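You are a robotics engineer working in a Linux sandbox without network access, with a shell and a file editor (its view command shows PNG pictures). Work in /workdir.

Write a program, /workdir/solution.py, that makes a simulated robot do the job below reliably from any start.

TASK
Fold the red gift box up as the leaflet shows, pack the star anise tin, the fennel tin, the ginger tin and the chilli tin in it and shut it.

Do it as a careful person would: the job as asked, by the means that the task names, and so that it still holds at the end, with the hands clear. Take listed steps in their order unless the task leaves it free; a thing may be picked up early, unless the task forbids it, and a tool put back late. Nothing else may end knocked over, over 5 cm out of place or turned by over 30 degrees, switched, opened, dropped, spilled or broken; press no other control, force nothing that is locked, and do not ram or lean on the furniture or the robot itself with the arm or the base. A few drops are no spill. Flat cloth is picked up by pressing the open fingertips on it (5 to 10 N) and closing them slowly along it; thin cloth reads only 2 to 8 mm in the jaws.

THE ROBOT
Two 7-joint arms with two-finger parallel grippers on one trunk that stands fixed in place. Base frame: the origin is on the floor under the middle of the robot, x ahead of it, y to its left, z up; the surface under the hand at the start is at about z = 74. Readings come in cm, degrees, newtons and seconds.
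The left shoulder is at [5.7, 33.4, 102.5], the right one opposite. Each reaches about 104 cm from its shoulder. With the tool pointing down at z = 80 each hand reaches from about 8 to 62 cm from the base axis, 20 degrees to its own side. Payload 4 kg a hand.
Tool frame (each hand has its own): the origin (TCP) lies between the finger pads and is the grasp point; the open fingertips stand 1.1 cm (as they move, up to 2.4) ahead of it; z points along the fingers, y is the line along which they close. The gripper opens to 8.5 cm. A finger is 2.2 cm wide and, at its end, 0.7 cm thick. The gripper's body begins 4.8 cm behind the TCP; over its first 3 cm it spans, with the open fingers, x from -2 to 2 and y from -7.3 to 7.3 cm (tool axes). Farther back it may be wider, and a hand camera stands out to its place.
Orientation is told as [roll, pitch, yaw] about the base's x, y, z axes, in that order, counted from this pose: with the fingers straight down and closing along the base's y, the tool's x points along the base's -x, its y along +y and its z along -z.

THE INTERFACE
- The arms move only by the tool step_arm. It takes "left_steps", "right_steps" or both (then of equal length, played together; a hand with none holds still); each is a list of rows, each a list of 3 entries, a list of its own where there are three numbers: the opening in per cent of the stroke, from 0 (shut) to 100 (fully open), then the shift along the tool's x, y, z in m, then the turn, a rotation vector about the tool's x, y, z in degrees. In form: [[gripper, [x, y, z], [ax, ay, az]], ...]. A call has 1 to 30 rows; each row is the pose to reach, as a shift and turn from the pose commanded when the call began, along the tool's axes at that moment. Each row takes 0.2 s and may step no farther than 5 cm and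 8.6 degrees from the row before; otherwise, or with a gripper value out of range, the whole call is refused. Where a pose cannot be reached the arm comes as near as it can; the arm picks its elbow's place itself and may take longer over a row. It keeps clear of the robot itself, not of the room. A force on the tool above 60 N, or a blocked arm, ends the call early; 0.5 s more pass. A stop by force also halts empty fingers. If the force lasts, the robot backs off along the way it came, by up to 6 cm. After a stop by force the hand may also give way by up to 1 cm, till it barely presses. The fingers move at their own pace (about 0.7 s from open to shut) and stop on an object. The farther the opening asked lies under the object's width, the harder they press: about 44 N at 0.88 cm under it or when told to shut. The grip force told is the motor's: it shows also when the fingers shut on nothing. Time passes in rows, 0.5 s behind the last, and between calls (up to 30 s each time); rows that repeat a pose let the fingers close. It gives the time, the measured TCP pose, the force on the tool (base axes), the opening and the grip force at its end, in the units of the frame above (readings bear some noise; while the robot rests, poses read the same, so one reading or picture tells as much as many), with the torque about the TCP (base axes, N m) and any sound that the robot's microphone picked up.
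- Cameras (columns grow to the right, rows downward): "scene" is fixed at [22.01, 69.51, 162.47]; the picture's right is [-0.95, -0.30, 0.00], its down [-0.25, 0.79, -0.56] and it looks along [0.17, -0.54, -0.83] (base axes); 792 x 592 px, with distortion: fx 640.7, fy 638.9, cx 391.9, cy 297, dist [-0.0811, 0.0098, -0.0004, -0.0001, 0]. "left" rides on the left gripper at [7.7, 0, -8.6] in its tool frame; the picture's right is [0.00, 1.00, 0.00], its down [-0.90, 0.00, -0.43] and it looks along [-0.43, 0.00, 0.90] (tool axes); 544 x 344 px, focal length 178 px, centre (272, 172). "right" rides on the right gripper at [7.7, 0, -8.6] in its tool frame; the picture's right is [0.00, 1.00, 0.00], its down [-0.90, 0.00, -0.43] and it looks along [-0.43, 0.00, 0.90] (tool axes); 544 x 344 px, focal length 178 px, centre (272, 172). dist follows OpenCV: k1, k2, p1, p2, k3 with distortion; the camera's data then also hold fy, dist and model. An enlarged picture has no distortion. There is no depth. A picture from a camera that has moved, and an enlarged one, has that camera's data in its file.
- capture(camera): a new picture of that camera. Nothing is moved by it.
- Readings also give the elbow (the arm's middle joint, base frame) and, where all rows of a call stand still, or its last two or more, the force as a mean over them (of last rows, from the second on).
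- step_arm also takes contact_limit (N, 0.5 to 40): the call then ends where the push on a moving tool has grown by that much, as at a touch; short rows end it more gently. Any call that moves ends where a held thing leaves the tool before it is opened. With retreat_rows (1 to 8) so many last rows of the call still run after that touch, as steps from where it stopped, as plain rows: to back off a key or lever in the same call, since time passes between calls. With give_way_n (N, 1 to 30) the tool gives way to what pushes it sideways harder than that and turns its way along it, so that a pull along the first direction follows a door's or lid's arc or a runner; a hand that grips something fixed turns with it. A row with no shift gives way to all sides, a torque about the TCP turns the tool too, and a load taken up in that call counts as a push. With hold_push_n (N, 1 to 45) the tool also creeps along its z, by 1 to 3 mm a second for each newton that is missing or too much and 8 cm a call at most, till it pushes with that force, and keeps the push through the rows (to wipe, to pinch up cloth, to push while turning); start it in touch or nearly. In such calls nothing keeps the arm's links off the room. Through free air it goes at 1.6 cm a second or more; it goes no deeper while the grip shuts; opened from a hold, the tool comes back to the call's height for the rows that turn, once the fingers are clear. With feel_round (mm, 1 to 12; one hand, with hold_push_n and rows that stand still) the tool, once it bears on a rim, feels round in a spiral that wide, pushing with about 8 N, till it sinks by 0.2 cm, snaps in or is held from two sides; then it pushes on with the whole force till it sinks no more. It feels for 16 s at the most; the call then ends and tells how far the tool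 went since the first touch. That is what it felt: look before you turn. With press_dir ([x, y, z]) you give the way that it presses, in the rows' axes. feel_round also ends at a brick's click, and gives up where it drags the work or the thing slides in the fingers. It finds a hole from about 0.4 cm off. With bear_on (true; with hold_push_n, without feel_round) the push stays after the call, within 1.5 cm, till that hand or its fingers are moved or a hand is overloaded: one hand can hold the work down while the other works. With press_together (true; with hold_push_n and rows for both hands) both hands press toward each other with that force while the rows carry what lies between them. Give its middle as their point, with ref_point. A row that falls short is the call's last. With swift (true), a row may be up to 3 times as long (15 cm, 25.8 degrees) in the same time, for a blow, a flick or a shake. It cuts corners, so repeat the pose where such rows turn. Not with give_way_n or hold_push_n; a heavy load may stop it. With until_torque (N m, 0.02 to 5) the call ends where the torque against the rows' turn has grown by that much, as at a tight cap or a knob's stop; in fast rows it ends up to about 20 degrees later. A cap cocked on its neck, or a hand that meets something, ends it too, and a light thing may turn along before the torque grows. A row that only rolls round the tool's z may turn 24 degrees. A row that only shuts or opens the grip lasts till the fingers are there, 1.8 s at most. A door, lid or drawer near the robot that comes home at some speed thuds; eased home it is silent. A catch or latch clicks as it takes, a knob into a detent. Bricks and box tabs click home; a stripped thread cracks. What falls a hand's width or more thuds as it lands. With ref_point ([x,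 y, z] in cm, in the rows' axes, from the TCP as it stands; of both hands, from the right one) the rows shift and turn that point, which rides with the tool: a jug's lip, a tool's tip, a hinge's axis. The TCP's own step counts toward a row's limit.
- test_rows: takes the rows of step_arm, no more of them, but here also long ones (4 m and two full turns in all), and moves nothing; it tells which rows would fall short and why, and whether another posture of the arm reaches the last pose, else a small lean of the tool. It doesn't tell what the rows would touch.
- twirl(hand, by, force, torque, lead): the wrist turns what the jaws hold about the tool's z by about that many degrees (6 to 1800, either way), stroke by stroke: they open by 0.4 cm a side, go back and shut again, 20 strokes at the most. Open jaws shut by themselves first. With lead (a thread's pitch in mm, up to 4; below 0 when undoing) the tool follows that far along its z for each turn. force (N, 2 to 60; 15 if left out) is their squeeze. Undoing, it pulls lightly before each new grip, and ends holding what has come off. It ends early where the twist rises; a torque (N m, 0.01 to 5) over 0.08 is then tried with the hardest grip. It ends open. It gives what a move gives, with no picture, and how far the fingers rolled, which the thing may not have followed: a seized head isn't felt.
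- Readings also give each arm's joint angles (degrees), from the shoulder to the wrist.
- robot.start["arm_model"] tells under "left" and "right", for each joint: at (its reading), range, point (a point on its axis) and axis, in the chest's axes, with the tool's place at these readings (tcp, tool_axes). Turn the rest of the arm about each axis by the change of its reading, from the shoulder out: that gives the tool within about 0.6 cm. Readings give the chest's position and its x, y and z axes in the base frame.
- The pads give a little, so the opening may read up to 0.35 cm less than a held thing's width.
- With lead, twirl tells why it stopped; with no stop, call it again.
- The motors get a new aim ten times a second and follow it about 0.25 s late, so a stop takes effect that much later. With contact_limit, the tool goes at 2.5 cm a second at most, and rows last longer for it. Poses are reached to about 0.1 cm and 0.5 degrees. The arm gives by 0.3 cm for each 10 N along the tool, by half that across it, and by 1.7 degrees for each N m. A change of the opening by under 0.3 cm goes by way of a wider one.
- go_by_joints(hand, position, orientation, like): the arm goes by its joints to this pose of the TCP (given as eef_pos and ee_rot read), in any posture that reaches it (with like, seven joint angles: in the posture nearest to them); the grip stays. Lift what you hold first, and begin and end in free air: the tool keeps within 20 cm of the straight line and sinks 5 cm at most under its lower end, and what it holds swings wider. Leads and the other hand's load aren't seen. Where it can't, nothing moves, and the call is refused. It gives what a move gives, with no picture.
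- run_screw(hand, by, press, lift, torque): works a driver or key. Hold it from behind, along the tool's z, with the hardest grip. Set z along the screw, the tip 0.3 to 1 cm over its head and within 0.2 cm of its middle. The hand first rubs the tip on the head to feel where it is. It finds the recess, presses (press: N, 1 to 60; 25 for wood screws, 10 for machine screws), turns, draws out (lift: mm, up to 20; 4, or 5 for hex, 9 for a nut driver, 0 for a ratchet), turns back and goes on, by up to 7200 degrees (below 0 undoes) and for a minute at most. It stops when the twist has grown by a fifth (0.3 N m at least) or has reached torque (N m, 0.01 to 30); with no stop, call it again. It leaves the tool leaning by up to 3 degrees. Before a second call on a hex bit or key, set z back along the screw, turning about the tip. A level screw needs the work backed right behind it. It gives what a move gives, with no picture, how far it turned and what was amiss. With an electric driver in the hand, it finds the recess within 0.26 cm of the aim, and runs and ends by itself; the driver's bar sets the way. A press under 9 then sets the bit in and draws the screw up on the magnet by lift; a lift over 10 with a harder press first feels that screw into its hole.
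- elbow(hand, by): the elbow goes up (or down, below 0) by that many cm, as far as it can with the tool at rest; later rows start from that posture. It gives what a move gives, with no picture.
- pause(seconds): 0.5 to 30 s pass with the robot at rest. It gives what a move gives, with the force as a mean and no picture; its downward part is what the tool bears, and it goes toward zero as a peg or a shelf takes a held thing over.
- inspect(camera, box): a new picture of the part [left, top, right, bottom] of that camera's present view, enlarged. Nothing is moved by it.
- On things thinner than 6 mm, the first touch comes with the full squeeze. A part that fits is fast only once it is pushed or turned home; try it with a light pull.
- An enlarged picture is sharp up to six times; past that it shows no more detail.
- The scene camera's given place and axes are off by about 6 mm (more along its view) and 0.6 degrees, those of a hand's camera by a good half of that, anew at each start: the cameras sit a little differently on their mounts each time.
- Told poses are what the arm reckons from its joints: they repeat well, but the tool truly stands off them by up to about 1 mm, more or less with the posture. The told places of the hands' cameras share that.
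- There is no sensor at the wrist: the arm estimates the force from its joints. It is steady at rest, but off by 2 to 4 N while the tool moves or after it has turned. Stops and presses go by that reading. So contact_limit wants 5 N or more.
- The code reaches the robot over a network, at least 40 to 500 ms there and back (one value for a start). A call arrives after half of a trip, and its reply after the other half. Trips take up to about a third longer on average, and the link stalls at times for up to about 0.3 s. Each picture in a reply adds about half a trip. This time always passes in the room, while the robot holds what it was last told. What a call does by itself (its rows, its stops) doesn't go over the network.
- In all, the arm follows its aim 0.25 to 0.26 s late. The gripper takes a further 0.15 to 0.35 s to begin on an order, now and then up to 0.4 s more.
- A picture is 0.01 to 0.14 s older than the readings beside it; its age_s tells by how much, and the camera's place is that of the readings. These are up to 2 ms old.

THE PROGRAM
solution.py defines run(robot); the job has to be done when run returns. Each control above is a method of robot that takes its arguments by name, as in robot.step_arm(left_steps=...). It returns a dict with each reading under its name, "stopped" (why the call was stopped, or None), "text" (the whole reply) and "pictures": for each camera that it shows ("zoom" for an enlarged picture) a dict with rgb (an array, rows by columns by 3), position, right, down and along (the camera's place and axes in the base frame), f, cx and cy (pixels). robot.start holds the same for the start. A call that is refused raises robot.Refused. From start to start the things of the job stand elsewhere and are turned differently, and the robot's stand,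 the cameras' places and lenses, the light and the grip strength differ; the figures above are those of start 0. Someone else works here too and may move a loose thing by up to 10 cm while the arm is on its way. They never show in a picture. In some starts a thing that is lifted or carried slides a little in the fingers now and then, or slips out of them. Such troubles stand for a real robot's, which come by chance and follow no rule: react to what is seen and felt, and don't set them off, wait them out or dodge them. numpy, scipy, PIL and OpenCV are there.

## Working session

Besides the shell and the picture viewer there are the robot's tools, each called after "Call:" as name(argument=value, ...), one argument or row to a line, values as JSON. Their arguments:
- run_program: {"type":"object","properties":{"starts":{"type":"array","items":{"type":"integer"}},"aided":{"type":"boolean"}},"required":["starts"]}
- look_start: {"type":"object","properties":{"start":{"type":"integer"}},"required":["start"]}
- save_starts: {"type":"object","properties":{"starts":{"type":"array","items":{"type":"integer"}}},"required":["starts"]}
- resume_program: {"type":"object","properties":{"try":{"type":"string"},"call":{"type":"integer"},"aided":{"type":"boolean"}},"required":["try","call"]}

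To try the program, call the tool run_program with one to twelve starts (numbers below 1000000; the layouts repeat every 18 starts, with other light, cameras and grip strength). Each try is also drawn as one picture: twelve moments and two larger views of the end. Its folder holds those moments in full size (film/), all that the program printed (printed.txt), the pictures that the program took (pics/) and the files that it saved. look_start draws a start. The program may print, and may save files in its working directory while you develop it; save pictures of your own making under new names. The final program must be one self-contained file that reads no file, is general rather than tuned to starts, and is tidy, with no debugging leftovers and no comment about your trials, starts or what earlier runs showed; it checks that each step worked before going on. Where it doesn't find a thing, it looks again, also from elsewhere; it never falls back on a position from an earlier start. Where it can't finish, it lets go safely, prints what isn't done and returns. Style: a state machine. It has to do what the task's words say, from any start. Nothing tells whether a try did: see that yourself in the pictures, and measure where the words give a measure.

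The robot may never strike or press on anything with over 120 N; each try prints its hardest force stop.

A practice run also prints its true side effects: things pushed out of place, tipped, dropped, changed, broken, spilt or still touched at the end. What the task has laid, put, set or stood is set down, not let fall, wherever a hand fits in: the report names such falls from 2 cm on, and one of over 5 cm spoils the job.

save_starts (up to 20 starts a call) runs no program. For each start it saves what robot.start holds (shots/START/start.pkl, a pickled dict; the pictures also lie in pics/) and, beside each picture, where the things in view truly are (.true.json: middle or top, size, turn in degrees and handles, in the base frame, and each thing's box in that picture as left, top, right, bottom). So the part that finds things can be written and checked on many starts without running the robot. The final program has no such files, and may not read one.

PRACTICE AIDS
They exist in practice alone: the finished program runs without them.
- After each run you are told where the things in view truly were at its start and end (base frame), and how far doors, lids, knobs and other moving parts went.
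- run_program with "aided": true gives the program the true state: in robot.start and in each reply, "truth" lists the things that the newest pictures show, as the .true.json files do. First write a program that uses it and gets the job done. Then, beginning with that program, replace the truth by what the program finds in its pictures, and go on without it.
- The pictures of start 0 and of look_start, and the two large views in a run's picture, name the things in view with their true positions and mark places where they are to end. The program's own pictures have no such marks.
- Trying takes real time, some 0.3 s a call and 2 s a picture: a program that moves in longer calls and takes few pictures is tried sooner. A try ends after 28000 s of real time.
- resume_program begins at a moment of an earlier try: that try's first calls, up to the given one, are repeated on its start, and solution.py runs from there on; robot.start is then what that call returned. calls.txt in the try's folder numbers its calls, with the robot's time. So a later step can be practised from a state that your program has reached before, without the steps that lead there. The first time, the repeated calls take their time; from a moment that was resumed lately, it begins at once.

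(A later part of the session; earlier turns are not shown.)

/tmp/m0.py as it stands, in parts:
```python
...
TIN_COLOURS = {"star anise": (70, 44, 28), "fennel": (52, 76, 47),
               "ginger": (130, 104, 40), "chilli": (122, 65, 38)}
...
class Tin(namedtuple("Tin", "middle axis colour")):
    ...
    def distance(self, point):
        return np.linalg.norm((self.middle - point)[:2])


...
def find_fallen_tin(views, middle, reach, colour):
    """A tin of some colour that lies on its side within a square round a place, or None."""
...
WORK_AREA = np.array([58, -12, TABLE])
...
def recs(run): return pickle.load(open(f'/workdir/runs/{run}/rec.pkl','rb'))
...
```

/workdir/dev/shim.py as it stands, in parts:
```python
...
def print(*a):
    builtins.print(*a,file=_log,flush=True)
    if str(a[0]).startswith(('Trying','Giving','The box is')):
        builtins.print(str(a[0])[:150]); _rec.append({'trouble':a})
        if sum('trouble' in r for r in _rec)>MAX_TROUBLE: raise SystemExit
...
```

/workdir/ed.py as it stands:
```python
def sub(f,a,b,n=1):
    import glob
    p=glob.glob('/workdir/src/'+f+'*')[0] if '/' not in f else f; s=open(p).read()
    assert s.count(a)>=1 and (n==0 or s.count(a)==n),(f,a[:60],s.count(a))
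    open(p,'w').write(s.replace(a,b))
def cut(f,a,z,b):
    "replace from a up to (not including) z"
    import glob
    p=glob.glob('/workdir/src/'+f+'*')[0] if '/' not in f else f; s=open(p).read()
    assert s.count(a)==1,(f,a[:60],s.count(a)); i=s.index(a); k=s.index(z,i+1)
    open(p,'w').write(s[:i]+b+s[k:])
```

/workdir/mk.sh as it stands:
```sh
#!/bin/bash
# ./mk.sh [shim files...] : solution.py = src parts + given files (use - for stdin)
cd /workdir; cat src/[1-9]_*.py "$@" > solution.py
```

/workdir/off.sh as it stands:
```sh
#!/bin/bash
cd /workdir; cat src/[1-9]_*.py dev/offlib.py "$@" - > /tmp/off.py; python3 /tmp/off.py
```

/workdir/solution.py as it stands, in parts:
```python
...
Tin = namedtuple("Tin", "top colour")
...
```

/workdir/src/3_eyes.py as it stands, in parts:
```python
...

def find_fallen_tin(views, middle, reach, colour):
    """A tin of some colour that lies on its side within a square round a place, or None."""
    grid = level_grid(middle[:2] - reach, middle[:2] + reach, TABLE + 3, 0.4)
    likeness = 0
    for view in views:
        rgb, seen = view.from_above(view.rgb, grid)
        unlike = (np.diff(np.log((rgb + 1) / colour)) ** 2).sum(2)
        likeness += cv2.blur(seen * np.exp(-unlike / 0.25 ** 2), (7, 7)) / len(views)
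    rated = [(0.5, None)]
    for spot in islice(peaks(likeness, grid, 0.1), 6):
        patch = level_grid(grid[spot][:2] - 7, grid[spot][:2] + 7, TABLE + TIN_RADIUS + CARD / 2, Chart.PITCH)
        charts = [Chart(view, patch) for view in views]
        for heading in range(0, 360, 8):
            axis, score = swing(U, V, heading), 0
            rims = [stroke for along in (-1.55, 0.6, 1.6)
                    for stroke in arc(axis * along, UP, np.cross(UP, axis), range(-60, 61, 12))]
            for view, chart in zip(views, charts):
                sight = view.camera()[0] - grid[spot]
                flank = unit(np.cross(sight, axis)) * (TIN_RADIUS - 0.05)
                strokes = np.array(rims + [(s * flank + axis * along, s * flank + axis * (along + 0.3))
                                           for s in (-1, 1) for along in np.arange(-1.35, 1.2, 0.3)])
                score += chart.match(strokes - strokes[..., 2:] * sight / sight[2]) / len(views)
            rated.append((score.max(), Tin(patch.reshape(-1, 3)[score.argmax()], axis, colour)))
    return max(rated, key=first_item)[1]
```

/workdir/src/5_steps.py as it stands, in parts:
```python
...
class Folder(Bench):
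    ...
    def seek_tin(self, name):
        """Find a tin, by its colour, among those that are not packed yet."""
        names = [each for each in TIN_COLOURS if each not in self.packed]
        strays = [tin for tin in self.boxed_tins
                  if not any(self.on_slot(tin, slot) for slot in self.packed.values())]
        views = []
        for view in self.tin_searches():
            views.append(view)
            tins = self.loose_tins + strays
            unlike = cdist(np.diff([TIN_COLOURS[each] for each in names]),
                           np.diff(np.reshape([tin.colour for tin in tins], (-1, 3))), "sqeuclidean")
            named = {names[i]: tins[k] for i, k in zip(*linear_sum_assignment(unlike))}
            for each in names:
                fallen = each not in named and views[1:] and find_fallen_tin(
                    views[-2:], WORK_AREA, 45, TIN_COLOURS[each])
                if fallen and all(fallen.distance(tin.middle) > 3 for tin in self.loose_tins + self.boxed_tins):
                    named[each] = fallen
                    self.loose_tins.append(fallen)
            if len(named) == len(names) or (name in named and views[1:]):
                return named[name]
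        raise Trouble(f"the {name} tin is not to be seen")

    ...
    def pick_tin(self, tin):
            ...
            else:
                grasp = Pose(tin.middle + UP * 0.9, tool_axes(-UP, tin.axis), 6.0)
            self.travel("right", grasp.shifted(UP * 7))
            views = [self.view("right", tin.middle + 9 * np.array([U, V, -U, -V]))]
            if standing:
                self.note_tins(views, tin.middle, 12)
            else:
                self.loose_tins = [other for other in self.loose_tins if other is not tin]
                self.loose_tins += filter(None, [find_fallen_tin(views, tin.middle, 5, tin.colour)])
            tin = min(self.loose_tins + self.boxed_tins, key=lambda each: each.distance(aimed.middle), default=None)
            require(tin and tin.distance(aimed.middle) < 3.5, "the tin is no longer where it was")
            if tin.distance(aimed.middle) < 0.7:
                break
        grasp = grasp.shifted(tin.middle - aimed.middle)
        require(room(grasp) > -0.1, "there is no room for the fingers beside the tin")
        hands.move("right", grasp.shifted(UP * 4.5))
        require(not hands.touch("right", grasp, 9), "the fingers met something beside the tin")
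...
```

```bash
cd /workdir && ls runs | tail -14 && ./off.sh <<'E'
run='059_start7'
R=recs(run)
for i,r in enumerate(R):
    if r.get('kind')=='tins' and r['n']>290: print(i,r['n'],[(m['hand'],m['place'].round().tolist(),round(m['f'])) for m in r['views']],{k:np.round(v,1).tolist() for k,v in r['tins'].items()})
E
```

```text
058_start2
058_start3
059_start0
059_start1
059_start10
059_start11
059_start12
059_start3
059_start4
059_start5
059_start6
059_start7
059_start8
059_start9
61 307 [('left', [32.0, 40.0, 103.0], 333), ('right', [33.0, -4.0, 107.0], 331)] {'st': [29.3, -10.4, 76.0, 0.0], 'fe': [30.2, -18.2, 76.0, 0.0], 'gi': [37.1, -9.5, 76.0, 0.0], 'ch': [37.9, -17.3, 76.0, 0.0]}
63 311 [('right', [34.0, -31.0, 114.0], 178)] {'st': [29.3, -10.4, 76.0, 0.0], 'fe': [30.2, -18.2, 76.0, 0.0], 'gi': [37.1, -9.5, 76.0, 0.0], 'ch': [37.9, -17.3, 76.0, 0.0]}
64 314 [('right', [22.0, -4.0, 90.0], 607)] {'st': [31.7, -12.3, 76.0, 0.0], 'fe': [30.2, -18.2, 76.0, 0.0], 'gi': [37.1, -9.5, 76.0, 0.0], 'ch': [37.9, -17.3, 76.0, 0.0]}
66 325 [('left', [32.0, 40.0, 105.0], 348), ('right', [32.0, -4.0, 107.0], 333)] {'st': [47.2, 19.5, 75.9, 0.0], 'fe': [30.6, -17.8, 76.6, 86.0], 'gi': [36.8, -10.7, 76.6, 86.0], 'ch': [37.9, -17.3, 76.0, 0.0]}
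68 329 [('right', [34.0, -31.0, 114.0], 178)] {'st': [47.2, 19.5, 75.9, 0.0], 'fe': [30.6, -17.8, 76.6, 86.0], 'gi': [36.8, -10.7, 76.6, 86.0], 'ch': [37.9, -17.3, 76.0, 0.0]}
69 333 [('right', [34.0, -31.0, 114.0], 178), ('right', [34.0, -8.0, 114.0], 178)] {'st': [47.2, 19.5, 75.9, 0.0], 'fe': [30.6, -17.8, 76.6, 86.0], 'gi': [36.8, -10.7, 76.6, 86.0], 'ch': [37.9, -17.3, 76.0, 0.0]}
70 335 [('right', [47.0, -17.0, 90.0], 524)] {'st': [47.2, 19.5, 75.9, 0.0], 'fe': [30.6, -17.8, 76.6, 86.0], 'gi': [36.8, -10.7, 76.6, 86.0], 'ch': [37.9, -17.3, 76.0, 0.0]}
73 341 [('left', [32.0, 40.0, 105.0], 348), ('right', [33.0, -4.0, 106.0], 322)] {'st': [47.2, 19.5, 75.9, 0.0], 'fe': [30.6, -17.8, 76.6, 86.0], 'gi': [36.8, -10.7, 76.6, 86.0], 'ch': [37.9, -17.3, 76.0, 0.0]}
75 345 [('right', [34.0, -31.0, 114.0], 178)] {'st': [47.2, 19.5, 75.9, 0.0], 'fe': [30.6, -17.8, 76.6, 86.0], 'gi': [36.8, -10.7, 76.6, 86.0], 'ch': [37.9, -17.3, 76.0, 0.0]}
76 349 [('right', [34.0, -31.0, 114.0], 178), ('right', [34.0, -8.0, 114.0], 178)] {'st': [47.2, 19.5, 75.9, 0.0], 'fe': [30.6, -17.8, 76.6, 86.0], 'gi': [36.8, -10.7, 76.6, 86.0], 'ch': [37.9, -17.3, 76.0, 0.0]}
77 353 [('right', [34.0, -8.0, 114.0], 178), ('right', [29.0, -45.0, 114.0], 178)] {'st': [47.2, 19.5, 75.9, 0.0], 'fe': [30.6, -17.8, 76.6, 86.0], 'gi': [36.8, -10.7, 76.6, 86.0], 'ch': [37.9, -17.3, 76.0, 0.0]}
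78 355 [('right', [29.0, -45.0, 114.0], 178), ('left', [35.0, 39.0, 114.0], 178)] {'st': [47.2, 19.5, 75.9, 0.0], 'fe': [30.6, -17.8, 76.6, 86.0], 'gi': [36.8, -10.7, 76.6, 86.0], 'ch': [37.9, -17.3, 76.0, 0.0]}
79 358 [('right', [29.0, -14.0, 90.0], 515)] {'st': [47.2, 19.5, 75.9, 0.0], 'fe': [30.6, -17.8, 76.6, 86.0], 'gi': [36.8, -10.7, 76.6, 86.0], 'ch': [37.9, -17.3, 76.0, 0.0]}
81 369 [('left', [32.0, 40.0, 105.0], 350), ('right', [32.0, -4.0, 107.0], 333)] {'st': [47.2, 19.5, 75.9, 0.0], 'fe': [30.6, -17.8, 76.6, 86.0], 'gi': [36.8, -10.7, 76.6, 86.0], 'ch': [47.1, 12.8, 75.9, 0.0]}
83 373 [('right', [34.0, -31.0, 114.0], 178)] {'st': [47.2, 19.5, 75.9, 0.0], 'fe': [30.6, -17.8, 76.6, 86.0], 'gi': [36.8, -10.7, 76.6, 86.0], 'ch': [47.1, 12.8, 75.9, 0.0]}
84 377 [('right', [34.0, -31.0, 114.0], 178), ('right', [34.0, -8.0, 114.0], 178)] {'st': [47.2, 19.5, 75.9, 0.0], 'fe': [30.6, -17.8, 76.6, 86.0], 'gi': [36.8, -10.7, 76.6, 86.0], 'ch': [47.1, 12.8, 75.9, 0.0]}
85 381 [('right', [34.0, -8.0, 114.0], 178), ('right', [28.0, -45.0, 114.0], 178)] {'st': [47.2, 19.5, 75.9, 0.0], 'fe': [30.6, -17.8, 76.6, 86.0], 'gi': [36.8, -10.7, 76.6, 86.0], 'ch': [47.1, 12.8, 75.9, 0.0]}
86 383 [('right', [28.0, -45.0, 114.0], 178), ('left', [35.0, 39.0, 114.0], 178)] {'st': [47.2, 19.5, 75.9, 0.0], 'fe': [30.6, -17.8, 76.6, 86.0], 'gi': [36.8, -10.7, 76.6, 86.0], 'ch': [47.1, 12.8, 75.9, 0.0]}
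89 389 [('left', [32.0, 40.0, 105.0], 348), ('right', [33.0, -4.0, 107.0], 333)] {'st': [47.2, 19.5, 75.9, 0.0], 'fe': [30.6, -17.8, 76.6, 86.0], 'gi': [36.8, -10.7, 76.6, 86.0], 'ch': [47.1, 12.8, 75.9, 0.0]}
91 393 [('right', [34.0, -31.0, 114.0], 178)] {'st': [47.2, 19.5, 75.9, 0.0], 'fe': [30.6, -17.8, 76.6, 86.0], 'gi': [36.8, -10.7, 76.6, 86.0], 'ch': [47.1, 12.8, 75.9, 0.0]}
92 397 [('right', [34.0, -31.0, 114.0], 178), ('right', [34.0, -8.0, 114.0], 178)] {'st': [47.2, 19.5, 75.9, 0.0], 'fe': [30.6, -17.8, 76.6, 86.0], 'gi': [36.8, -10.7, 76.6, 86.0], 'ch': [47.1, 12.8, 75.9, 0.0]}
93 401 [('right', [34.0, -8.0, 114.0], 178), ('right', [28.0, -45.0, 114.0], 178)] {'st': [47.2, 19.5, 75.9, 0.0], 'fe': [30.6, -17.8, 76.6, 86.0], 'gi': [36.8, -10.7, 76.6, 86.0], 'ch': [47.1, 12.8, 75.9, 0.0]}
94 403 [('right', [28.0, -45.0, 114.0], 178), ('left', [35.0, 39.0, 114.0], 178)] {'st': [47.2, 19.5, 75.9, 0.0], 'fe': [30.6, -17.8, 76.6, 86.0], 'gi': [36.8, -10.7, 76.6, 86.0], 'ch': [47.1, 12.8, 75.9, 0.0]}
97 409 [('left', [32.0, 40.0, 105.0], 350), ('right', [32.0, -4.0, 107.0], 331)] {'st': [47.2, 19.5, 75.9, 0.0], 'fe': [30.6, -17.8, 76.6, 86.0], 'gi': [36.8, -10.7, 76.6, 86.0], 'ch': [47.1, 12.8, 75.9, 0.0]}
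99 413 [('right', [35.0, -31.0, 114.0], 178)] {'st': [47.2, 19.5, 75.9, 0.0], 'fe': [30.6, -17.8, 76.6, 86.0], 'gi': [36.8, -10.7, 76.6, 86.0], 'ch': [47.1, 12.8, 75.9, 0.0]}
100 417 [('right', [35.0, -31.0, 114.0], 178), ('right', [34.0, -8.0, 114.0], 178)] {'st': [47.2, 19.5, 75.9, 0.0], 'fe': [30.6, -17.8, 76.6, 86.0], 'gi': [36.8, -10.7, 76.6, 86.0], 'ch': [47.1, 12.8, 75.9, 0.0]}
101 421 [('right', [34.0, -8.0, 114.0], 178), ('right', [28.0, -45.0, 114.0], 178)] {'st': [47.2, 19.5, 75.9, 0.0], 'fe': [30.6, -17.8, 76.6, 86.0], 'gi': [36.8, -10.7, 76.6, 86.0], 'ch': [47.1, 12.8, 75.9, 0.0]}
102 423 [('right', [28.0, -45.0, 114.0], 178), ('left', [35.0, 39.0, 114.0], 178)] {'st': [47.2, 19.5, 75.9, 0.0], 'fe': [30.6, -17.8, 76.6, 86.0], 'gi': [36.8, -10.7, 76.6, 86.0], 'ch': [47.1, 12.8, 75.9, 0.0]}
105 429 [('left', [32.0, 40.0, 105.0], 350), ('right', [32.0, -4.0, 107.0], 333)] {'st': [47.2, 19.5, 75.9, 0.0], 'fe': [30.6, -17.8, 76.6, 86.0], 'gi': [36.8, -10.7, 76.6, 86.0], 'ch': [47.1, 12.8, 75.9, 0.0]}
107 433 [('right', [34.0, -31.0, 114.0], 178)] {'st': [47.2, 19.5, 75.9, 0.0], 'fe': [30.6, -17.8, 76.6, 86.0], 'gi': [36.8, -10.7, 76.6, 86.0], 'ch': [47.1, 12.8, 75.9, 0.0]}
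108 437 [('right', [34.0, -31.0, 114.0], 178), ('right', [34.0, -8.0, 114.0], 178)] {'st': [47.2, 19.5, 75.9, 0.0], 'fe': [30.6, -17.8, 76.6, 86.0], 'gi': [36.8, -10.7, 76.6, 86.0], 'ch': [47.1, 12.8, 75.9, 0.0]}
109 441 [('right', [34.0, -8.0, 114.0], 178), ('right', [28.0, -45.0, 114.0], 178)] {'st': [47.2, 19.5, 75.9, 0.0], 'fe': [30.6, -17.8, 76.6, 86.0], 'gi': [36.8, -10.7, 76.6, 86.0], 'ch': [47.1, 12.8, 75.9, 0.0]}
110 443 [('right', [28.0, -45.0, 114.0], 178), ('left', [34.0, 39.0, 114.0], 178)] {'st': [47.2, 19.5, 75.9, 0.0], 'fe': [30.6, -17.8, 76.6, 86.0], 'gi': [36.8, -10.7, 76.6, 86.0], 'ch': [47.1, 12.8, 75.9, 0.0]}
```

```bash
cd /workdir && python3 - <<'E'
from ed import *
sub('3','def find_fallen_tin(views, middle, reach, colour):','def find_fallen_tin(views, middle, reach, colour, known):')
sub('3','''    rated = [(0.5, None)]
''','''    for tin in known:
        likeness *= np.linalg.norm((grid - tin.middle)[..., :2], axis=2) > 3.3
    rated = [(0.45, None)]
''')
sub('3','''            rated.append((score.max(), Tin(patch''','''            score *= np.linalg.norm(patch - grid[spot], axis=2) < 2.5
            rated.append((score.max(), Tin(patch''')
sub('5','''                    views[-2:], WORK_AREA, 45, TIN_COLOURS[each])
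                if fallen and all(fallen.distance(tin.middle) > 3 for tin in self.loose_tins + self.boxed_tins):
''','''                    views[-2:], WORK_AREA, 45, TIN_COLOURS[each], self.loose_tins + self.boxed_tins)
                if fallen:
''')
sub('5','find_fallen_tin(views, tin.middle, 5, tin.colour)','find_fallen_tin(views, tin.middle, 5, tin.colour, self.loose_tins)')
E
./mk.sh dev/shim.py && python3 -c "import ast;ast.parse(open('/workdir/solution.py').read())" && rm -rf /tmp/src060 && cp -r src /tmp/src060
```

```text
(no output)
```

Call:
run_program(
  starts=[0,3,4,7,8,10,12,13,14,15,16,17],
  aided=true,
)

```text
start 0: the program ran to its end; ended at 487 s after 136 calls; force stops 0; side effects: none; picture: runs/060_start0/film.png
truly, at the start (base frame, cm): red gift box middle [38.5, 24.1, 74.1], turned -105.0 degrees; star anise tin middle [36.9, -6.5, 76.0], turned -14.0 degrees; red gift box inside top [38.9, 24.0, 74.3], turned -105.0 degrees; fennel tin middle [29.4, -8.6, 76.0], turned 11.0 degrees; ginger tin middle [39.0, -14.0, 76.0], turned 36.0 degrees; chilli tin middle [31.5, -16.1, 76.0], turned 61.0 degrees; red gift box back wall middle [47.4, 21.7, 74.1], turned to -0.0 degrees (shut 90.0, open 0.0); red gift box left back ear middle [50.6, 34.0, 74.1], turned to 0.0 degrees (shut 90.0, open 0.0); red gift box left outer wall middle [42.0, 37.0, 74.1], turned to 0.0 degrees (shut 90.0, open 0.0); red gift box left wall top middle [42.9, 40.3, 74.1], turned to 0.0 degrees (shut 90.0, open 0.0); red gift box left lid wing middle [59.2, 30.3, 74.1], turned to 0.0 degrees (shut 90.0, open 0.0); red gift box lid middle [56.1, 19.3, 74.1], turned to -0.0 degrees (shut 90.0, open 0.0); red gift box left inner wall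 middle [43.8, 43.5, 74.1], turned to 0.0 degrees (shut 90.0, open 0.0); red gift box left front ear middle [33.1, 38.8, 74.1], turned to -0.0 degrees (shut 90.0, open 0.0); red gift box front wall middle [29.6, 26.5, 74.1], turned to 0.0 degrees (shut 90.0, open 0.0); red gift box right back ear middle [43.9, 9.4, 74.1], turned to 0.0 degrees (shut 90.0, open 0.0)
truly, at the end (base frame, cm): red gift box middle [38.8, 24.0, 74.2], turned -106.0 degrees; star anise tin middle [36.9, -6.5, 76.0], turned -14.0 degrees; red gift box inside top [39.2, 23.9, 74.3], turned -106.0 degrees; fennel tin middle [29.4, -8.6, 76.0], turned 11.0 degrees; ginger tin middle [39.0, -14.0, 76.0], turned 36.0 degrees; chilli tin middle [31.5, -16.1, 76.0], turned 61.0 degrees; red gift box left front ear middle [34.3, 38.5, 76.2], turned to -0.0 degrees (shut 90.0, open 0.0); red gift box right inner wall middle [33.4, 4.6, 74.2], turned to -0.0 degrees (shut 90.0, open 0.0); red gift box right wall top middle [34.3, 7.8, 74.2], turned to -0.0 degrees (shut 90.0, open 0.0); red gift box right outer wall middle [35.2, 11.1, 74.2], turned to 0.0 degrees (shut 90.0, open 0.0); red gift box right front ear middle [27.5, 13.9, 76.2], turned to 0.0 degrees (shut 90.0, open 0.0); red gift box left wall top middle [43.3, 40.2, 74.2], turned to -0.0 degrees (shut 90.0, open 0.0); red gift box left inner wall middle [44.2, 43.4, 74.2], turned to -0.0 degrees (shut 90.0, open 0.0); red gift box left outer wall middle [42.4, 36.9, 74.2], turned to 0.0 degrees (shut 90.0, open 0.0); red gift box right back ear middle [44.1, 9.3, 74.2], turned to 0.2 degrees (shut 90.0, open 0.0); red gift box front wall middle [30.8, 26.2, 76.3], turned to 45.6 degrees (shut 90.0, open 0.0)
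truly, parts that move: red gift box back wall turns from 90 (shut) to 0 (open) degrees: -0 at the start, -0 to -0 on the way, -0 at the end; red gift box left back ear turns from 90 (shut) to 0 (open) degrees: 0 at the start, 0 to 0.2 on the way, 0.2 at the end; red gift box left outer wall turns from 90 (shut) to 0 (open) degrees: 0 at the start, 0 to 0 on the way, 0 at the end; red gift box left wall top turns from 90 (shut) to 0 (open) degrees: 0 at the start, 0 to 0 on the way, -0 at the end; red gift box left lid wing turns from 90 (shut) to 0 (open) degrees: 0 at the start, 0 to 0.2 on the way, 0.2 at the end; red gift box lid turns from 90 (shut) to 0 (open) degrees: -0 at the start, -0 to 0.1 on the way, 0 at the end; red gift box left inner wall turns from 90 (shut) to 0 (open) degrees: 0 at the start, 0 to 0 on the way, -0 at the end; red gift box left front ear turns from 90 (shut) to 0 (open) degrees: -0 at the start, -0 to -0 on the way, -0 at the end
Giving up: could not crease the front wall. Not done: crease the front wall; slide the box to x 37, y 28; lift a back ear; raise the back wall; slide

start 3: the program ran to its end; ended at 501 s after 136 calls; force stops 0; side effects: none; picture: runs/060_start3/film.png
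truly, at the start (base frame, cm): red gift box middle [47.7, 26.7, 74.1], turned 35.0 degrees; star anise tin middle [42.5, -29.5, 76.0], turned -118.0 degrees; red gift box inside top [47.5, 27.0, 74.3], turned 35.0 degrees; fennel tin middle [42.1, -21.7, 76.0], turned -93.0 degrees; ginger tin middle [34.7, -29.8, 76.0], turned -68.0 degrees; chilli tin middle [34.4, -22.0, 76.0], turned -43.0 degrees; red gift box front wall middle [53.0, 19.2, 74.1], turned to 0.0 degrees (shut 90.0, open 0.0); red gift box left front ear middle [42.5, 12.0, 74.1], turned to -0.0 degrees (shut 90.0, open 0.0); red gift box left outer wall middle [36.7, 19.0, 74.1], turned to 0.0 degrees (shut 90.0, open 0.0); red gift box right front ear middle [63.3, 26.6, 74.1], turned to -0.0 degrees (shut 90.0, open 0.0); red gift box left wall top middle [34.0, 17.1, 74.1], turned to 0.0 degrees (shut 90.0, open 0.0); red gift box right outer wall middle [58.7, 34.4, 74.1], turned to 0.0 degrees (shut 90.0, open 0.0); red gift box back wall middle [42.4, 34.2, 74.1], turned to -0.0 degrees (shut 90.0, open 0.0); red t-shirt middle [63.8, -28.2, 78.8], its own corners (two of the hem, then the upper outer ends) [[73.2, -27.4, 74.7], [62.8, -30.1, 74.6], [71.9, -15.3, 75.6], [70.7, -34.2, 74.5]], the middle of its top edge [52.8, -25.0, 74.9], 12% lying open; red gift box left inner wall middle [31.2, 15.2, 74.1], turned to 0.0 degrees (shut 90.0, open 0.0); red gift box right wall top middle [61.5, 36.3, 74.1], turned to 0.0 degrees (shut 90.0, open 0.0)
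truly, at the end (base frame, cm): red gift box middle [47.9, 27.4, 74.2], turned 34.0 degrees; star anise tin middle [42.5, -29.5, 76.0], turned -118.0 degrees; red gift box inside top [47.6, 27.7, 74.3], turned 34.0 degrees; fennel tin middle [42.1, -21.7, 76.0], turned -93.0 degrees; ginger tin middle [34.7, -29.8, 76.0], turned -68.0 degrees; chilli tin middle [34.4, -22.0, 76.0], turned -43.0 degrees; red gift box left front ear middle [41.8, 13.5, 76.3], turned to 0.0 degrees (shut 90.0, open 0.0); red gift box front wall middle [52.5, 20.5, 76.3], turned to 46.3 degrees (shut 90.0, open 0.0); red gift box right lid wing middle [47.1, 49.0, 74.2], turned to 0.3 degrees (shut 90.0, open 0.0); red gift box lid middle [37.7, 42.5, 74.2], turned to 0.0 degrees (shut 90.0, open 0.0); red gift box left outer wall middle [36.7, 19.9, 74.2], turned to 0.0 degrees (shut 90.0, open 0.0); red gift box left wall top middle [33.9, 18.0, 74.2], turned to -0.0 degrees (shut 90.0, open 0.0); red gift box right back ear middle [53.4, 42.0, 74.2], turned to 0.1 degrees (shut 90.0, open 0.0); red gift box left inner wall middle [31.2, 16.2, 74.2], turned to -0.0 degrees (shut 90.0, open 0.0); red gift box back wall middle [42.7, 35.0, 74.1], turned to -0.0 degrees (shut 90.0, open 0.0); red gift box tuck flap middle [32.9, 49.7, 74.2], turned to -0.0 degrees (shut 90.0, open 0.0)
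truly, parts that move: red gift box front wall turns from 90 (shut) to 0 (open) degrees: 0 at the start, 0 to 94.3 on the way, 46.3 at the end; red gift box left front ear turns from 90 (shut) to 0 (open) degrees: -0 at the start, -0 to -0 on the way, 0 at the end; red gift box left outer wall turns from 90 (shut) to 0 (open) degrees: 0 at the start, 0 to 0.4 on the way, 0 at the end; red gift box right front ear turns from 90 (shut) to 0 (open) degrees: -0 at the start, -0 to -0 on the way, -0 at the end; red gift box left wall top turns from 90 (shut) to 0 (open) degrees: 0 at the start, 0 to 0 on the way, -0 at the end; red gift box right outer wall turns from 90 (shut) to 0 (open) degrees: 0 at the start, 0 to 0.2 on the way, 0 at the end; red gift box back wall turns from 90 (shut) to 0 (open) degrees: -0 at the start, -0 to -0 on the way, -0 at the end; red gift box left inner wall turns from 90 (shut) to 0 (open) degrees: 0 at the start, 0 to 0 on the way, -0 at the end
Giving up: could not crease the front wall. Not done: crease the front wall; slide the box to x 38, y 28; lift a back ear; raise the back wall; slide

start 4: the program ran to its end; ended at 1292 s after 486 calls; force stops 0; side effects: none; picture: runs/060_start4/film.png
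truly, at the start (base frame, cm): red gift box middle [43.6, 14.6, 74.1], turned -124.0 degrees; star anise tin middle [42.5, -41.2, 76.0], turned -163.0 degrees; red gift box inside top [44.0, 14.4, 74.3], turned -124.0 degrees; fennel tin middle [47.8, -35.5, 76.0], turned -138.0 degrees; ginger tin middle [36.8, -35.8, 76.0], turned -113.0 degrees; chilli tin middle [42.2, -30.2, 76.0], turned -88.0 degrees; red gift box right wall top middle [34.3, 0.6, 74.1], turned to 0.0 degrees (shut 90.0, open 0.0); red gift box right outer wall middle [36.2, 3.5, 74.1], turned to 0.0 degrees (shut 90.0, open 0.0); red gift box right inner wall middle [32.4, -2.1, 74.1], turned to 0.0 degrees (shut 90.0, open 0.0); red gift box right back ear middle [44.1, -1.0, 74.1], turned to 0.0 degrees (shut 90.0, open 0.0); red gift box right front ear middle [29.0, 9.1, 74.1], turned to -0.0 degrees (shut 90.0, open 0.0); red gift box right lid wing middle [52.5, -5.2, 74.1], turned to 0.0 degrees (shut 90.0, open 0.0); red gift box back wall middle [51.3, 9.5, 74.1], turned to -0.0 degrees (shut 90.0, open 0.0); red gift box front wall middle [36.0, 19.7, 74.1], turned to 0.0 degrees (shut 90.0, open 0.0); spice tray middle [42.3, -35.7, 74.6], turned -133.0 degrees; red gift box lid middle [58.8, 4.4, 74.1], turned to -0.0 degrees (shut 90.0, open 0.0)
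truly, at the end (base frame, cm): red gift box middle [44.0, 16.3, 74.1], turned -91.0 degrees; red gift box right wall top middle [43.8, 6.3, 80.3], turned to 89.2 degrees (shut 90.0, open 0.0); red gift box left wall top middle [44.1, 26.3, 80.2], turned to 92.1 degrees (shut 90.0, open 0.0); red gift box right lid wing middle [43.8, 7.1, 77.8], turned to 89.1 degrees (shut 90.0, open 0.0); red gift box right front ear middle [40.2, 6.4, 77.3], turned to 89.5 degrees (shut 90.0, open 0.0); red gift box right outer wall middle [43.8, 6.0, 77.2], turned to 89.5 degrees (shut 90.0, open 0.0); red gift box left front ear middle [40.5, 26.4, 77.3], turned to 89.5 degrees (shut 90.0, open 0.0); red gift box left lid wing middle [44.1, 25.5, 77.8], turned to 89.8 degrees (shut 90.0, open 0.0); red gift box left outer wall middle [44.1, 26.7, 77.2], turned to 89.6 degrees (shut 90.0, open 0.0); red gift box left inner wall middle [44.1, 26.0, 77.2], turned to 87.3 degrees (shut 90.0, open 0.0); red gift box lid middle [44.0, 16.3, 80.1], turned to 90.6 degrees (shut 90.0, open 0.0); red gift box tuck flap middle [38.1, 16.4, 77.1], turned to 88.9 degrees (shut 90.0, open 0.0); red gift box front wall middle [37.6, 16.4, 77.2], turned to 86.1 degrees (shut 90.0, open 0.0); red gift box back wall middle [50.1, 16.2, 77.2], turned to 91.3 degrees (shut 90.0, open 0.0); spice tray middle [42.3, -35.7, 74.6], turned -133.0 degrees
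truly, parts that move: red gift box right wall top turns from 90 (shut) to 0 (open) degrees: 0 at the start, -0.9 to 98.5 on the way, 89.2 at the end; red gift box right outer wall turns from 90 (shut) to 0 (open) degrees: 0 at the start, -0.1 to 91.3 on the way, 89.5 at the end; red gift box right inner wall turns from 90 (shut) to 0 (open) degrees: 0 at the start, 0 to 111.7 on the way, 90.1 at the end; red gift box right back ear turns from 90 (shut) to 0 (open) degrees: 0 at the start, -5.1 to 155.6 on the way, 89.6 at the end; red gift box right front ear turns from 90 (shut) to 0 (open) degrees: -0 at the start, -77.4 to 150.2 on the way, 89.5 at the end; red gift box right lid wing turns from 90 (shut) to 0 (open) degrees: 0 at the start, -2.1 to 163.7 on the way, 89.1 at the end; red gift box back wall turns from 90 (shut) to 0 (open) degrees: -0 at the start, -0 to 91.3 on the way, 91.3 at the end; red gift box front wall turns from 90 (shut) to 0 (open) degrees: 0 at the start, 0 to 162.2 on the way, 86.1 at the end
Trying to lift the front wall: a pose is out of reach
Trying to lift the front wall: a pose is out of reach
Trying to see how the box stands: a pose is out of reach
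Trying to pack the ginger tin: the fingers met something beside the tin
The box is folded, packed and shut.

start 7: the program ran to its end; ended at 1322 s after 444 calls; force stops 0; side effects: none; picture: runs/060_start7/film.png
truly, at the start (base frame, cm): red gift box middle [35.9, 22.3, 74.1], turned -88.0 degrees; star anise tin middle [29.3, -10.4, 76.0], turned 66.0 degrees; red gift box inside top [36.3, 22.3, 74.3], turned -88.0 degrees; fennel tin middle [30.2, -18.2, 76.0], turned 91.0 degrees; ginger tin middle [37.1, -9.5, 76.0], turned 116.0 degrees; chilli tin middle [37.9, -17.3, 76.0], turned 141.0 degrees; red gift box left lid wing middle [53.8, 34.4, 74.1], turned to 0.0 degrees (shut 90.0, open 0.0); red gift box lid middle [54.1, 23.0, 74.1], turned to -0.0 degrees (shut 90.0, open 0.0); red gift box tuck flap middle [62.8, 23.3, 74.1], turned to -0.0 degrees (shut 90.0, open 0.0); red gift box left back ear middle [44.5, 35.3, 74.1], turned to 0.0 degrees (shut 90.0, open 0.0); red gift box back wall middle [45.1, 22.6, 74.1], turned to -0.0 degrees (shut 90.0, open 0.0); leaflet middle [79.8, 20.7, 87.3], turned -98.0 degrees; red gift box right lid wing middle [54.7, 11.5, 74.1], turned to 0.0 degrees (shut 90.0, open 0.0); red gift box left outer wall middle [35.4, 35.7, 74.1], turned to 0.0 degrees (shut 90.0, open 0.0); red t-shirt middle [63.8, -33.3, 78.8], its own corners (two of the hem, then the upper outer ends) [[73.2, -32.4, 74.7], [62.8, -35.2, 74.6], [71.9, -20.3, 75.6], [70.7, -39.2, 74.5]], the middle of its top edge [52.8, -30.0, 74.9], 12% lying open; red gift box left wall top middle [35.2, 39.0, 74.1], turned to 0.0 degrees (shut 90.0, open 0.0)
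truly, at the end (base frame, cm): red gift box middle [44.2, 16.1, 74.1], turned -90.0 degrees; red gift box right wall top middle [44.2, 6.1, 80.2], turned to 91.5 degrees (shut 90.0, open 0.0); red gift box left wall top middle [44.1, 26.1, 80.2], turned to 92.7 degrees (shut 90.0, open 0.0); red gift box right lid wing middle [44.1, 6.9, 77.8], turned to 89.3 degrees (shut 90.0, open 0.0); red gift box right front ear middle [40.7, 6.1, 77.2], turned to 89.5 degrees (shut 90.0, open 0.0); red gift box right outer wall middle [44.2, 5.8, 77.2], turned to 89.5 degrees (shut 90.0, open 0.0); red gift box left lid wing middle [44.1, 25.2, 77.8], turned to 91.6 degrees (shut 90.0, open 0.0); red gift box left front ear middle [40.6, 26.1, 77.2], turned to 89.5 degrees (shut 90.0, open 0.0); red gift box left outer wall middle [44.1, 26.5, 77.2], turned to 89.6 degrees (shut 90.0, open 0.0); red gift box left inner wall middle [44.1, 25.7, 77.2], turned to 86.6 degrees (shut 90.0, open 0.0); red gift box lid middle [44.2, 16.1, 80.1], turned to 90.4 degrees (shut 90.0, open 0.0); spice tray middle [33.6, -13.8, 74.6], turned 96.0 degrees; red gift box tuck flap middle [38.3, 16.1, 77.2], turned to 89.2 degrees (shut 90.0, open 0.0); red gift box front wall middle [37.9, 16.1, 77.2], turned to 87.8 degrees (shut 90.0, open 0.0); red gift box back wall middle [50.2, 16.1, 77.2], turned to 91.3 degrees (shut 90.0, open 0.0); red t-shirt middle [63.8, -33.3, 78.8], its own corners (two of the hem, then the upper outer ends) [[73.2, -32.4, 74.7], [62.8, -35.2, 74.6], [71.9, -20.3, 75.6], [70.7, -39.2, 74.5]], the middle of its top edge [52.8, -30.0, 74.9], 12% lying open
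truly, parts that move: red gift box left lid wing turns from 90 (shut) to 0 (open) degrees: 0 at the start, 0 to 163.7 on the way, 91.6 at the end; red gift box lid turns from 90 (shut) to 0 (open) degrees: -0 at the start, -41.9 to 90.4 on the way, 90.4 at the end; red gift box tuck flap turns from 90 (shut) to 0 (open) degrees: -0 at the start, -0 to 110.2 on the way, 89.2 at the end; red gift box left back ear turns from 90 (shut) to 0 (open) degrees: 0 at the start, -25.5 to 154.6 on the way, 89.5 at the end; red gift box back wall turns from 90 (shut) to 0 (open) degrees: -0 at the start, -0.1 to 91.3 on the way, 91.3 at the end; red gift box right lid wing turns from 90 (shut) to 0 (open) degrees: 0 at the start, 0 to 164.3 on the way, 89.3 at the end; red gift box left outer wall turns from 90 (shut) to 0 (open) degrees: 0 at the start, 0 to 90.4 on the way, 89.6 at the end; red gift box left wall top turns from 90 (shut) to 0 (open) degrees: 0 at the start, -0.7 to 97.6 on the way, 92.7 at the end
Trying to pack the fennel tin: the fingers missed the tin
The box is folded, packed and shut.

start 8: the program ran to its end; ended at 355 s after 120 calls; force stops 0; side effects: none; picture: runs/060_start8/film.png
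truly, at the start (base frame, cm): red gift box middle [49.9, 16.7, 74.1], turned 27.0 degrees; star anise tin middle [38.6, -21.4, 76.0], turned 22.0 degrees; red gift box inside top [49.7, 17.1, 74.3], turned 27.0 degrees; fennel tin middle [33.8, -27.5, 76.0], turned 47.0 degrees; ginger tin middle [44.8, -26.2, 76.0], turned 72.0 degrees; chilli tin middle [40.0, -32.3, 76.0], turned 97.0 degrees; spice tray middle [39.3, -26.9, 74.6], turned 52.0 degrees; red gift box front wall middle [54.0, 8.5, 74.1], turned to 0.0 degrees (shut 90.0, open 0.0); red gift box left front ear middle [42.6, 2.9, 74.1], turned to -0.0 degrees (shut 90.0, open 0.0); red gift box right front ear middle [65.3, 14.4, 74.1], turned to -0.0 degrees (shut 90.0, open 0.0); red t-shirt middle [68.8, -38.2, 78.8], its own corners (two of the hem, then the upper outer ends) [[78.2, -37.4, 74.7], [67.8, -40.1, 74.6], [76.9, -25.3, 75.6], [75.7, -44.2, 74.5]], the middle of its top edge [57.8, -35.0, 74.9], 12% lying open; red gift box left outer wall middle [37.9, 10.7, 74.1], turned to 0.0 degrees (shut 90.0, open 0.0); leaflet middle [82.0, 13.1, 87.3], turned -92.0 degrees; red gift box right outer wall middle [61.8, 22.8, 74.1], turned to 0.0 degrees (shut 90.0, open 0.0); red gift box left wall top middle [34.9, 9.2, 74.1], turned to 0.0 degrees (shut 90.0, open 0.0); red gift box back wall middle [45.7, 25.0, 74.1], turned to -0.0 degrees (shut 90.0, open 0.0)
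truly, at the end (base frame, cm): red gift box middle [50.0, 16.7, 74.1], turned 27.0 degrees; star anise tin middle [38.6, -21.4, 76.0], turned 22.0 degrees; red gift box inside top [49.8, 17.1, 74.3], turned 27.0 degrees; ginger tin middle [44.8, -26.2, 76.0], turned 72.0 degrees; chilli tin middle [40.0, -32.3, 76.0], turned 97.0 degrees; red gift box lid middle [41.8, 33.0, 74.2], turned to -0.0 degrees (shut 90.0, open 0.0); red gift box right lid wing middle [52.0, 38.3, 74.2], turned to 0.0 degrees (shut 90.0, open 0.0); red gift box tuck flap middle [37.9, 40.8, 74.1], turned to 0.0 degrees (shut 90.0, open 0.0); red gift box left front ear middle [42.6, 3.0, 74.8], turned to -0.0 degrees (shut 90.0, open 0.0); red gift box back wall middle [45.8, 25.0, 74.2], turned to 0.0 degrees (shut 90.0, open 0.0); red gift box right back ear middle [57.3, 30.6, 74.2], turned to 0.0 degrees (shut 90.0, open 0.0); red gift box left lid wing middle [31.5, 28.0, 74.2], turned to 0.0 degrees (shut 90.0, open 0.0); red gift box front wall middle [54.1, 8.6, 74.8], turned to 12.9 degrees (shut 90.0, open 0.0); red gift box left outer wall middle [38.0, 10.7, 74.2], turned to 0.0 degrees (shut 90.0, open 0.0); red gift box left wall top middle [35.0, 9.2, 74.2], turned to -0.0 degrees (shut 90.0, open 0.0); red gift box left inner wall middle [32.0, 7.7, 74.2], turned to -0.0 degrees (shut 90.0, open 0.0)
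truly, parts that move: red gift box front wall turns from 90 (shut) to 0 (open) degrees: 0 at the start, 0 to 36.4 on the way, 12.9 at the end; red gift box left front ear turns from 90 (shut) to 0 (open) degrees: -0 at the start, -0 to -0 on the way, -0 at the end; red gift box right front ear turns from 90 (shut) to 0 (open) degrees: -0 at the start, -0 to -0 on the way, -0 at the end; red gift box left outer wall turns from 90 (shut) to 0 (open) degrees: 0 at the start, 0 to 0 on the way, 0 at the end; red gift box right outer wall turns from 90 (shut) to 0 (open) degrees: 0 at the start, 0 to 0 on the way, 0 at the end; red gift box left wall top turns from 90 (shut) to 0 (open) degrees: 0 at the start, 0 to 0 on the way, -0 at the end; red gift box back wall turns from 90 (shut) to 0 (open) degrees: -0 at the start, -0 to -0 on the way, 0 at the end; red gift box lid turns from 90 (shut) to 0 (open) degrees: 0 at the start, 0 to 0 on the way, -0 at the end
Giving up: could not lift the front wall. Not done: lift the front wall; crease the front wall; slide the box to x 40, y 28; lift a back ear; raise th

start 10: the program ran to its end; ended at 1202 s after 429 calls; force stops 0; side effects: none; picture: runs/060_start10/film.png
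truly, at the start (base frame, cm): red gift box middle [43.7, 15.6, 74.1], turned 18.0 degrees; star anise tin middle [27.6, -19.5, 76.0], turned 70.0 degrees; red gift box inside top [43.6, 16.0, 74.3], turned 18.0 degrees; fennel tin middle [28.9, -27.2, 76.0], turned 95.0 degrees; ginger tin middle [35.3, -18.2, 76.0], turned 120.0 degrees; chilli tin middle [36.6, -25.9, 76.0], turned 145.0 degrees; red t-shirt middle [63.8, -33.3, 78.8], its own corners (two of the hem, then the upper outer ends) [[73.2, -32.4, 74.7], [62.8, -35.2, 74.6], [71.9, -20.3, 75.6], [70.7, -39.2, 74.5]], the middle of its top edge [52.8, -30.0, 74.9], 12% lying open; spice tray middle [32.1, -22.7, 74.6], turned 100.0 degrees; red gift box front wall middle [46.5, 6.8, 74.1], turned to 0.0 degrees (shut 90.0, open 0.0); red gift box left front ear middle [34.4, 3.1, 74.1], turned to -0.0 degrees (shut 90.0, open 0.0); red gift box right front ear middle [58.6, 10.8, 74.1], turned to -0.0 degrees (shut 90.0, open 0.0); red gift box left outer wall middle [31.0, 11.5, 74.1], turned to 0.0 degrees (shut 90.0, open 0.0); red gift box right outer wall middle [56.5, 19.7, 74.1], turned to 0.0 degrees (shut 90.0, open 0.0); red gift box back wall middle [40.9, 24.4, 74.1], turned to -0.0 degrees (shut 90.0, open 0.0); red gift box left wall top middle [27.7, 10.5, 74.1], turned to 0.0 degrees (shut 90.0, open 0.0); washing tub middle [74.0, -31.0, 78.2], turned -90.0 degrees
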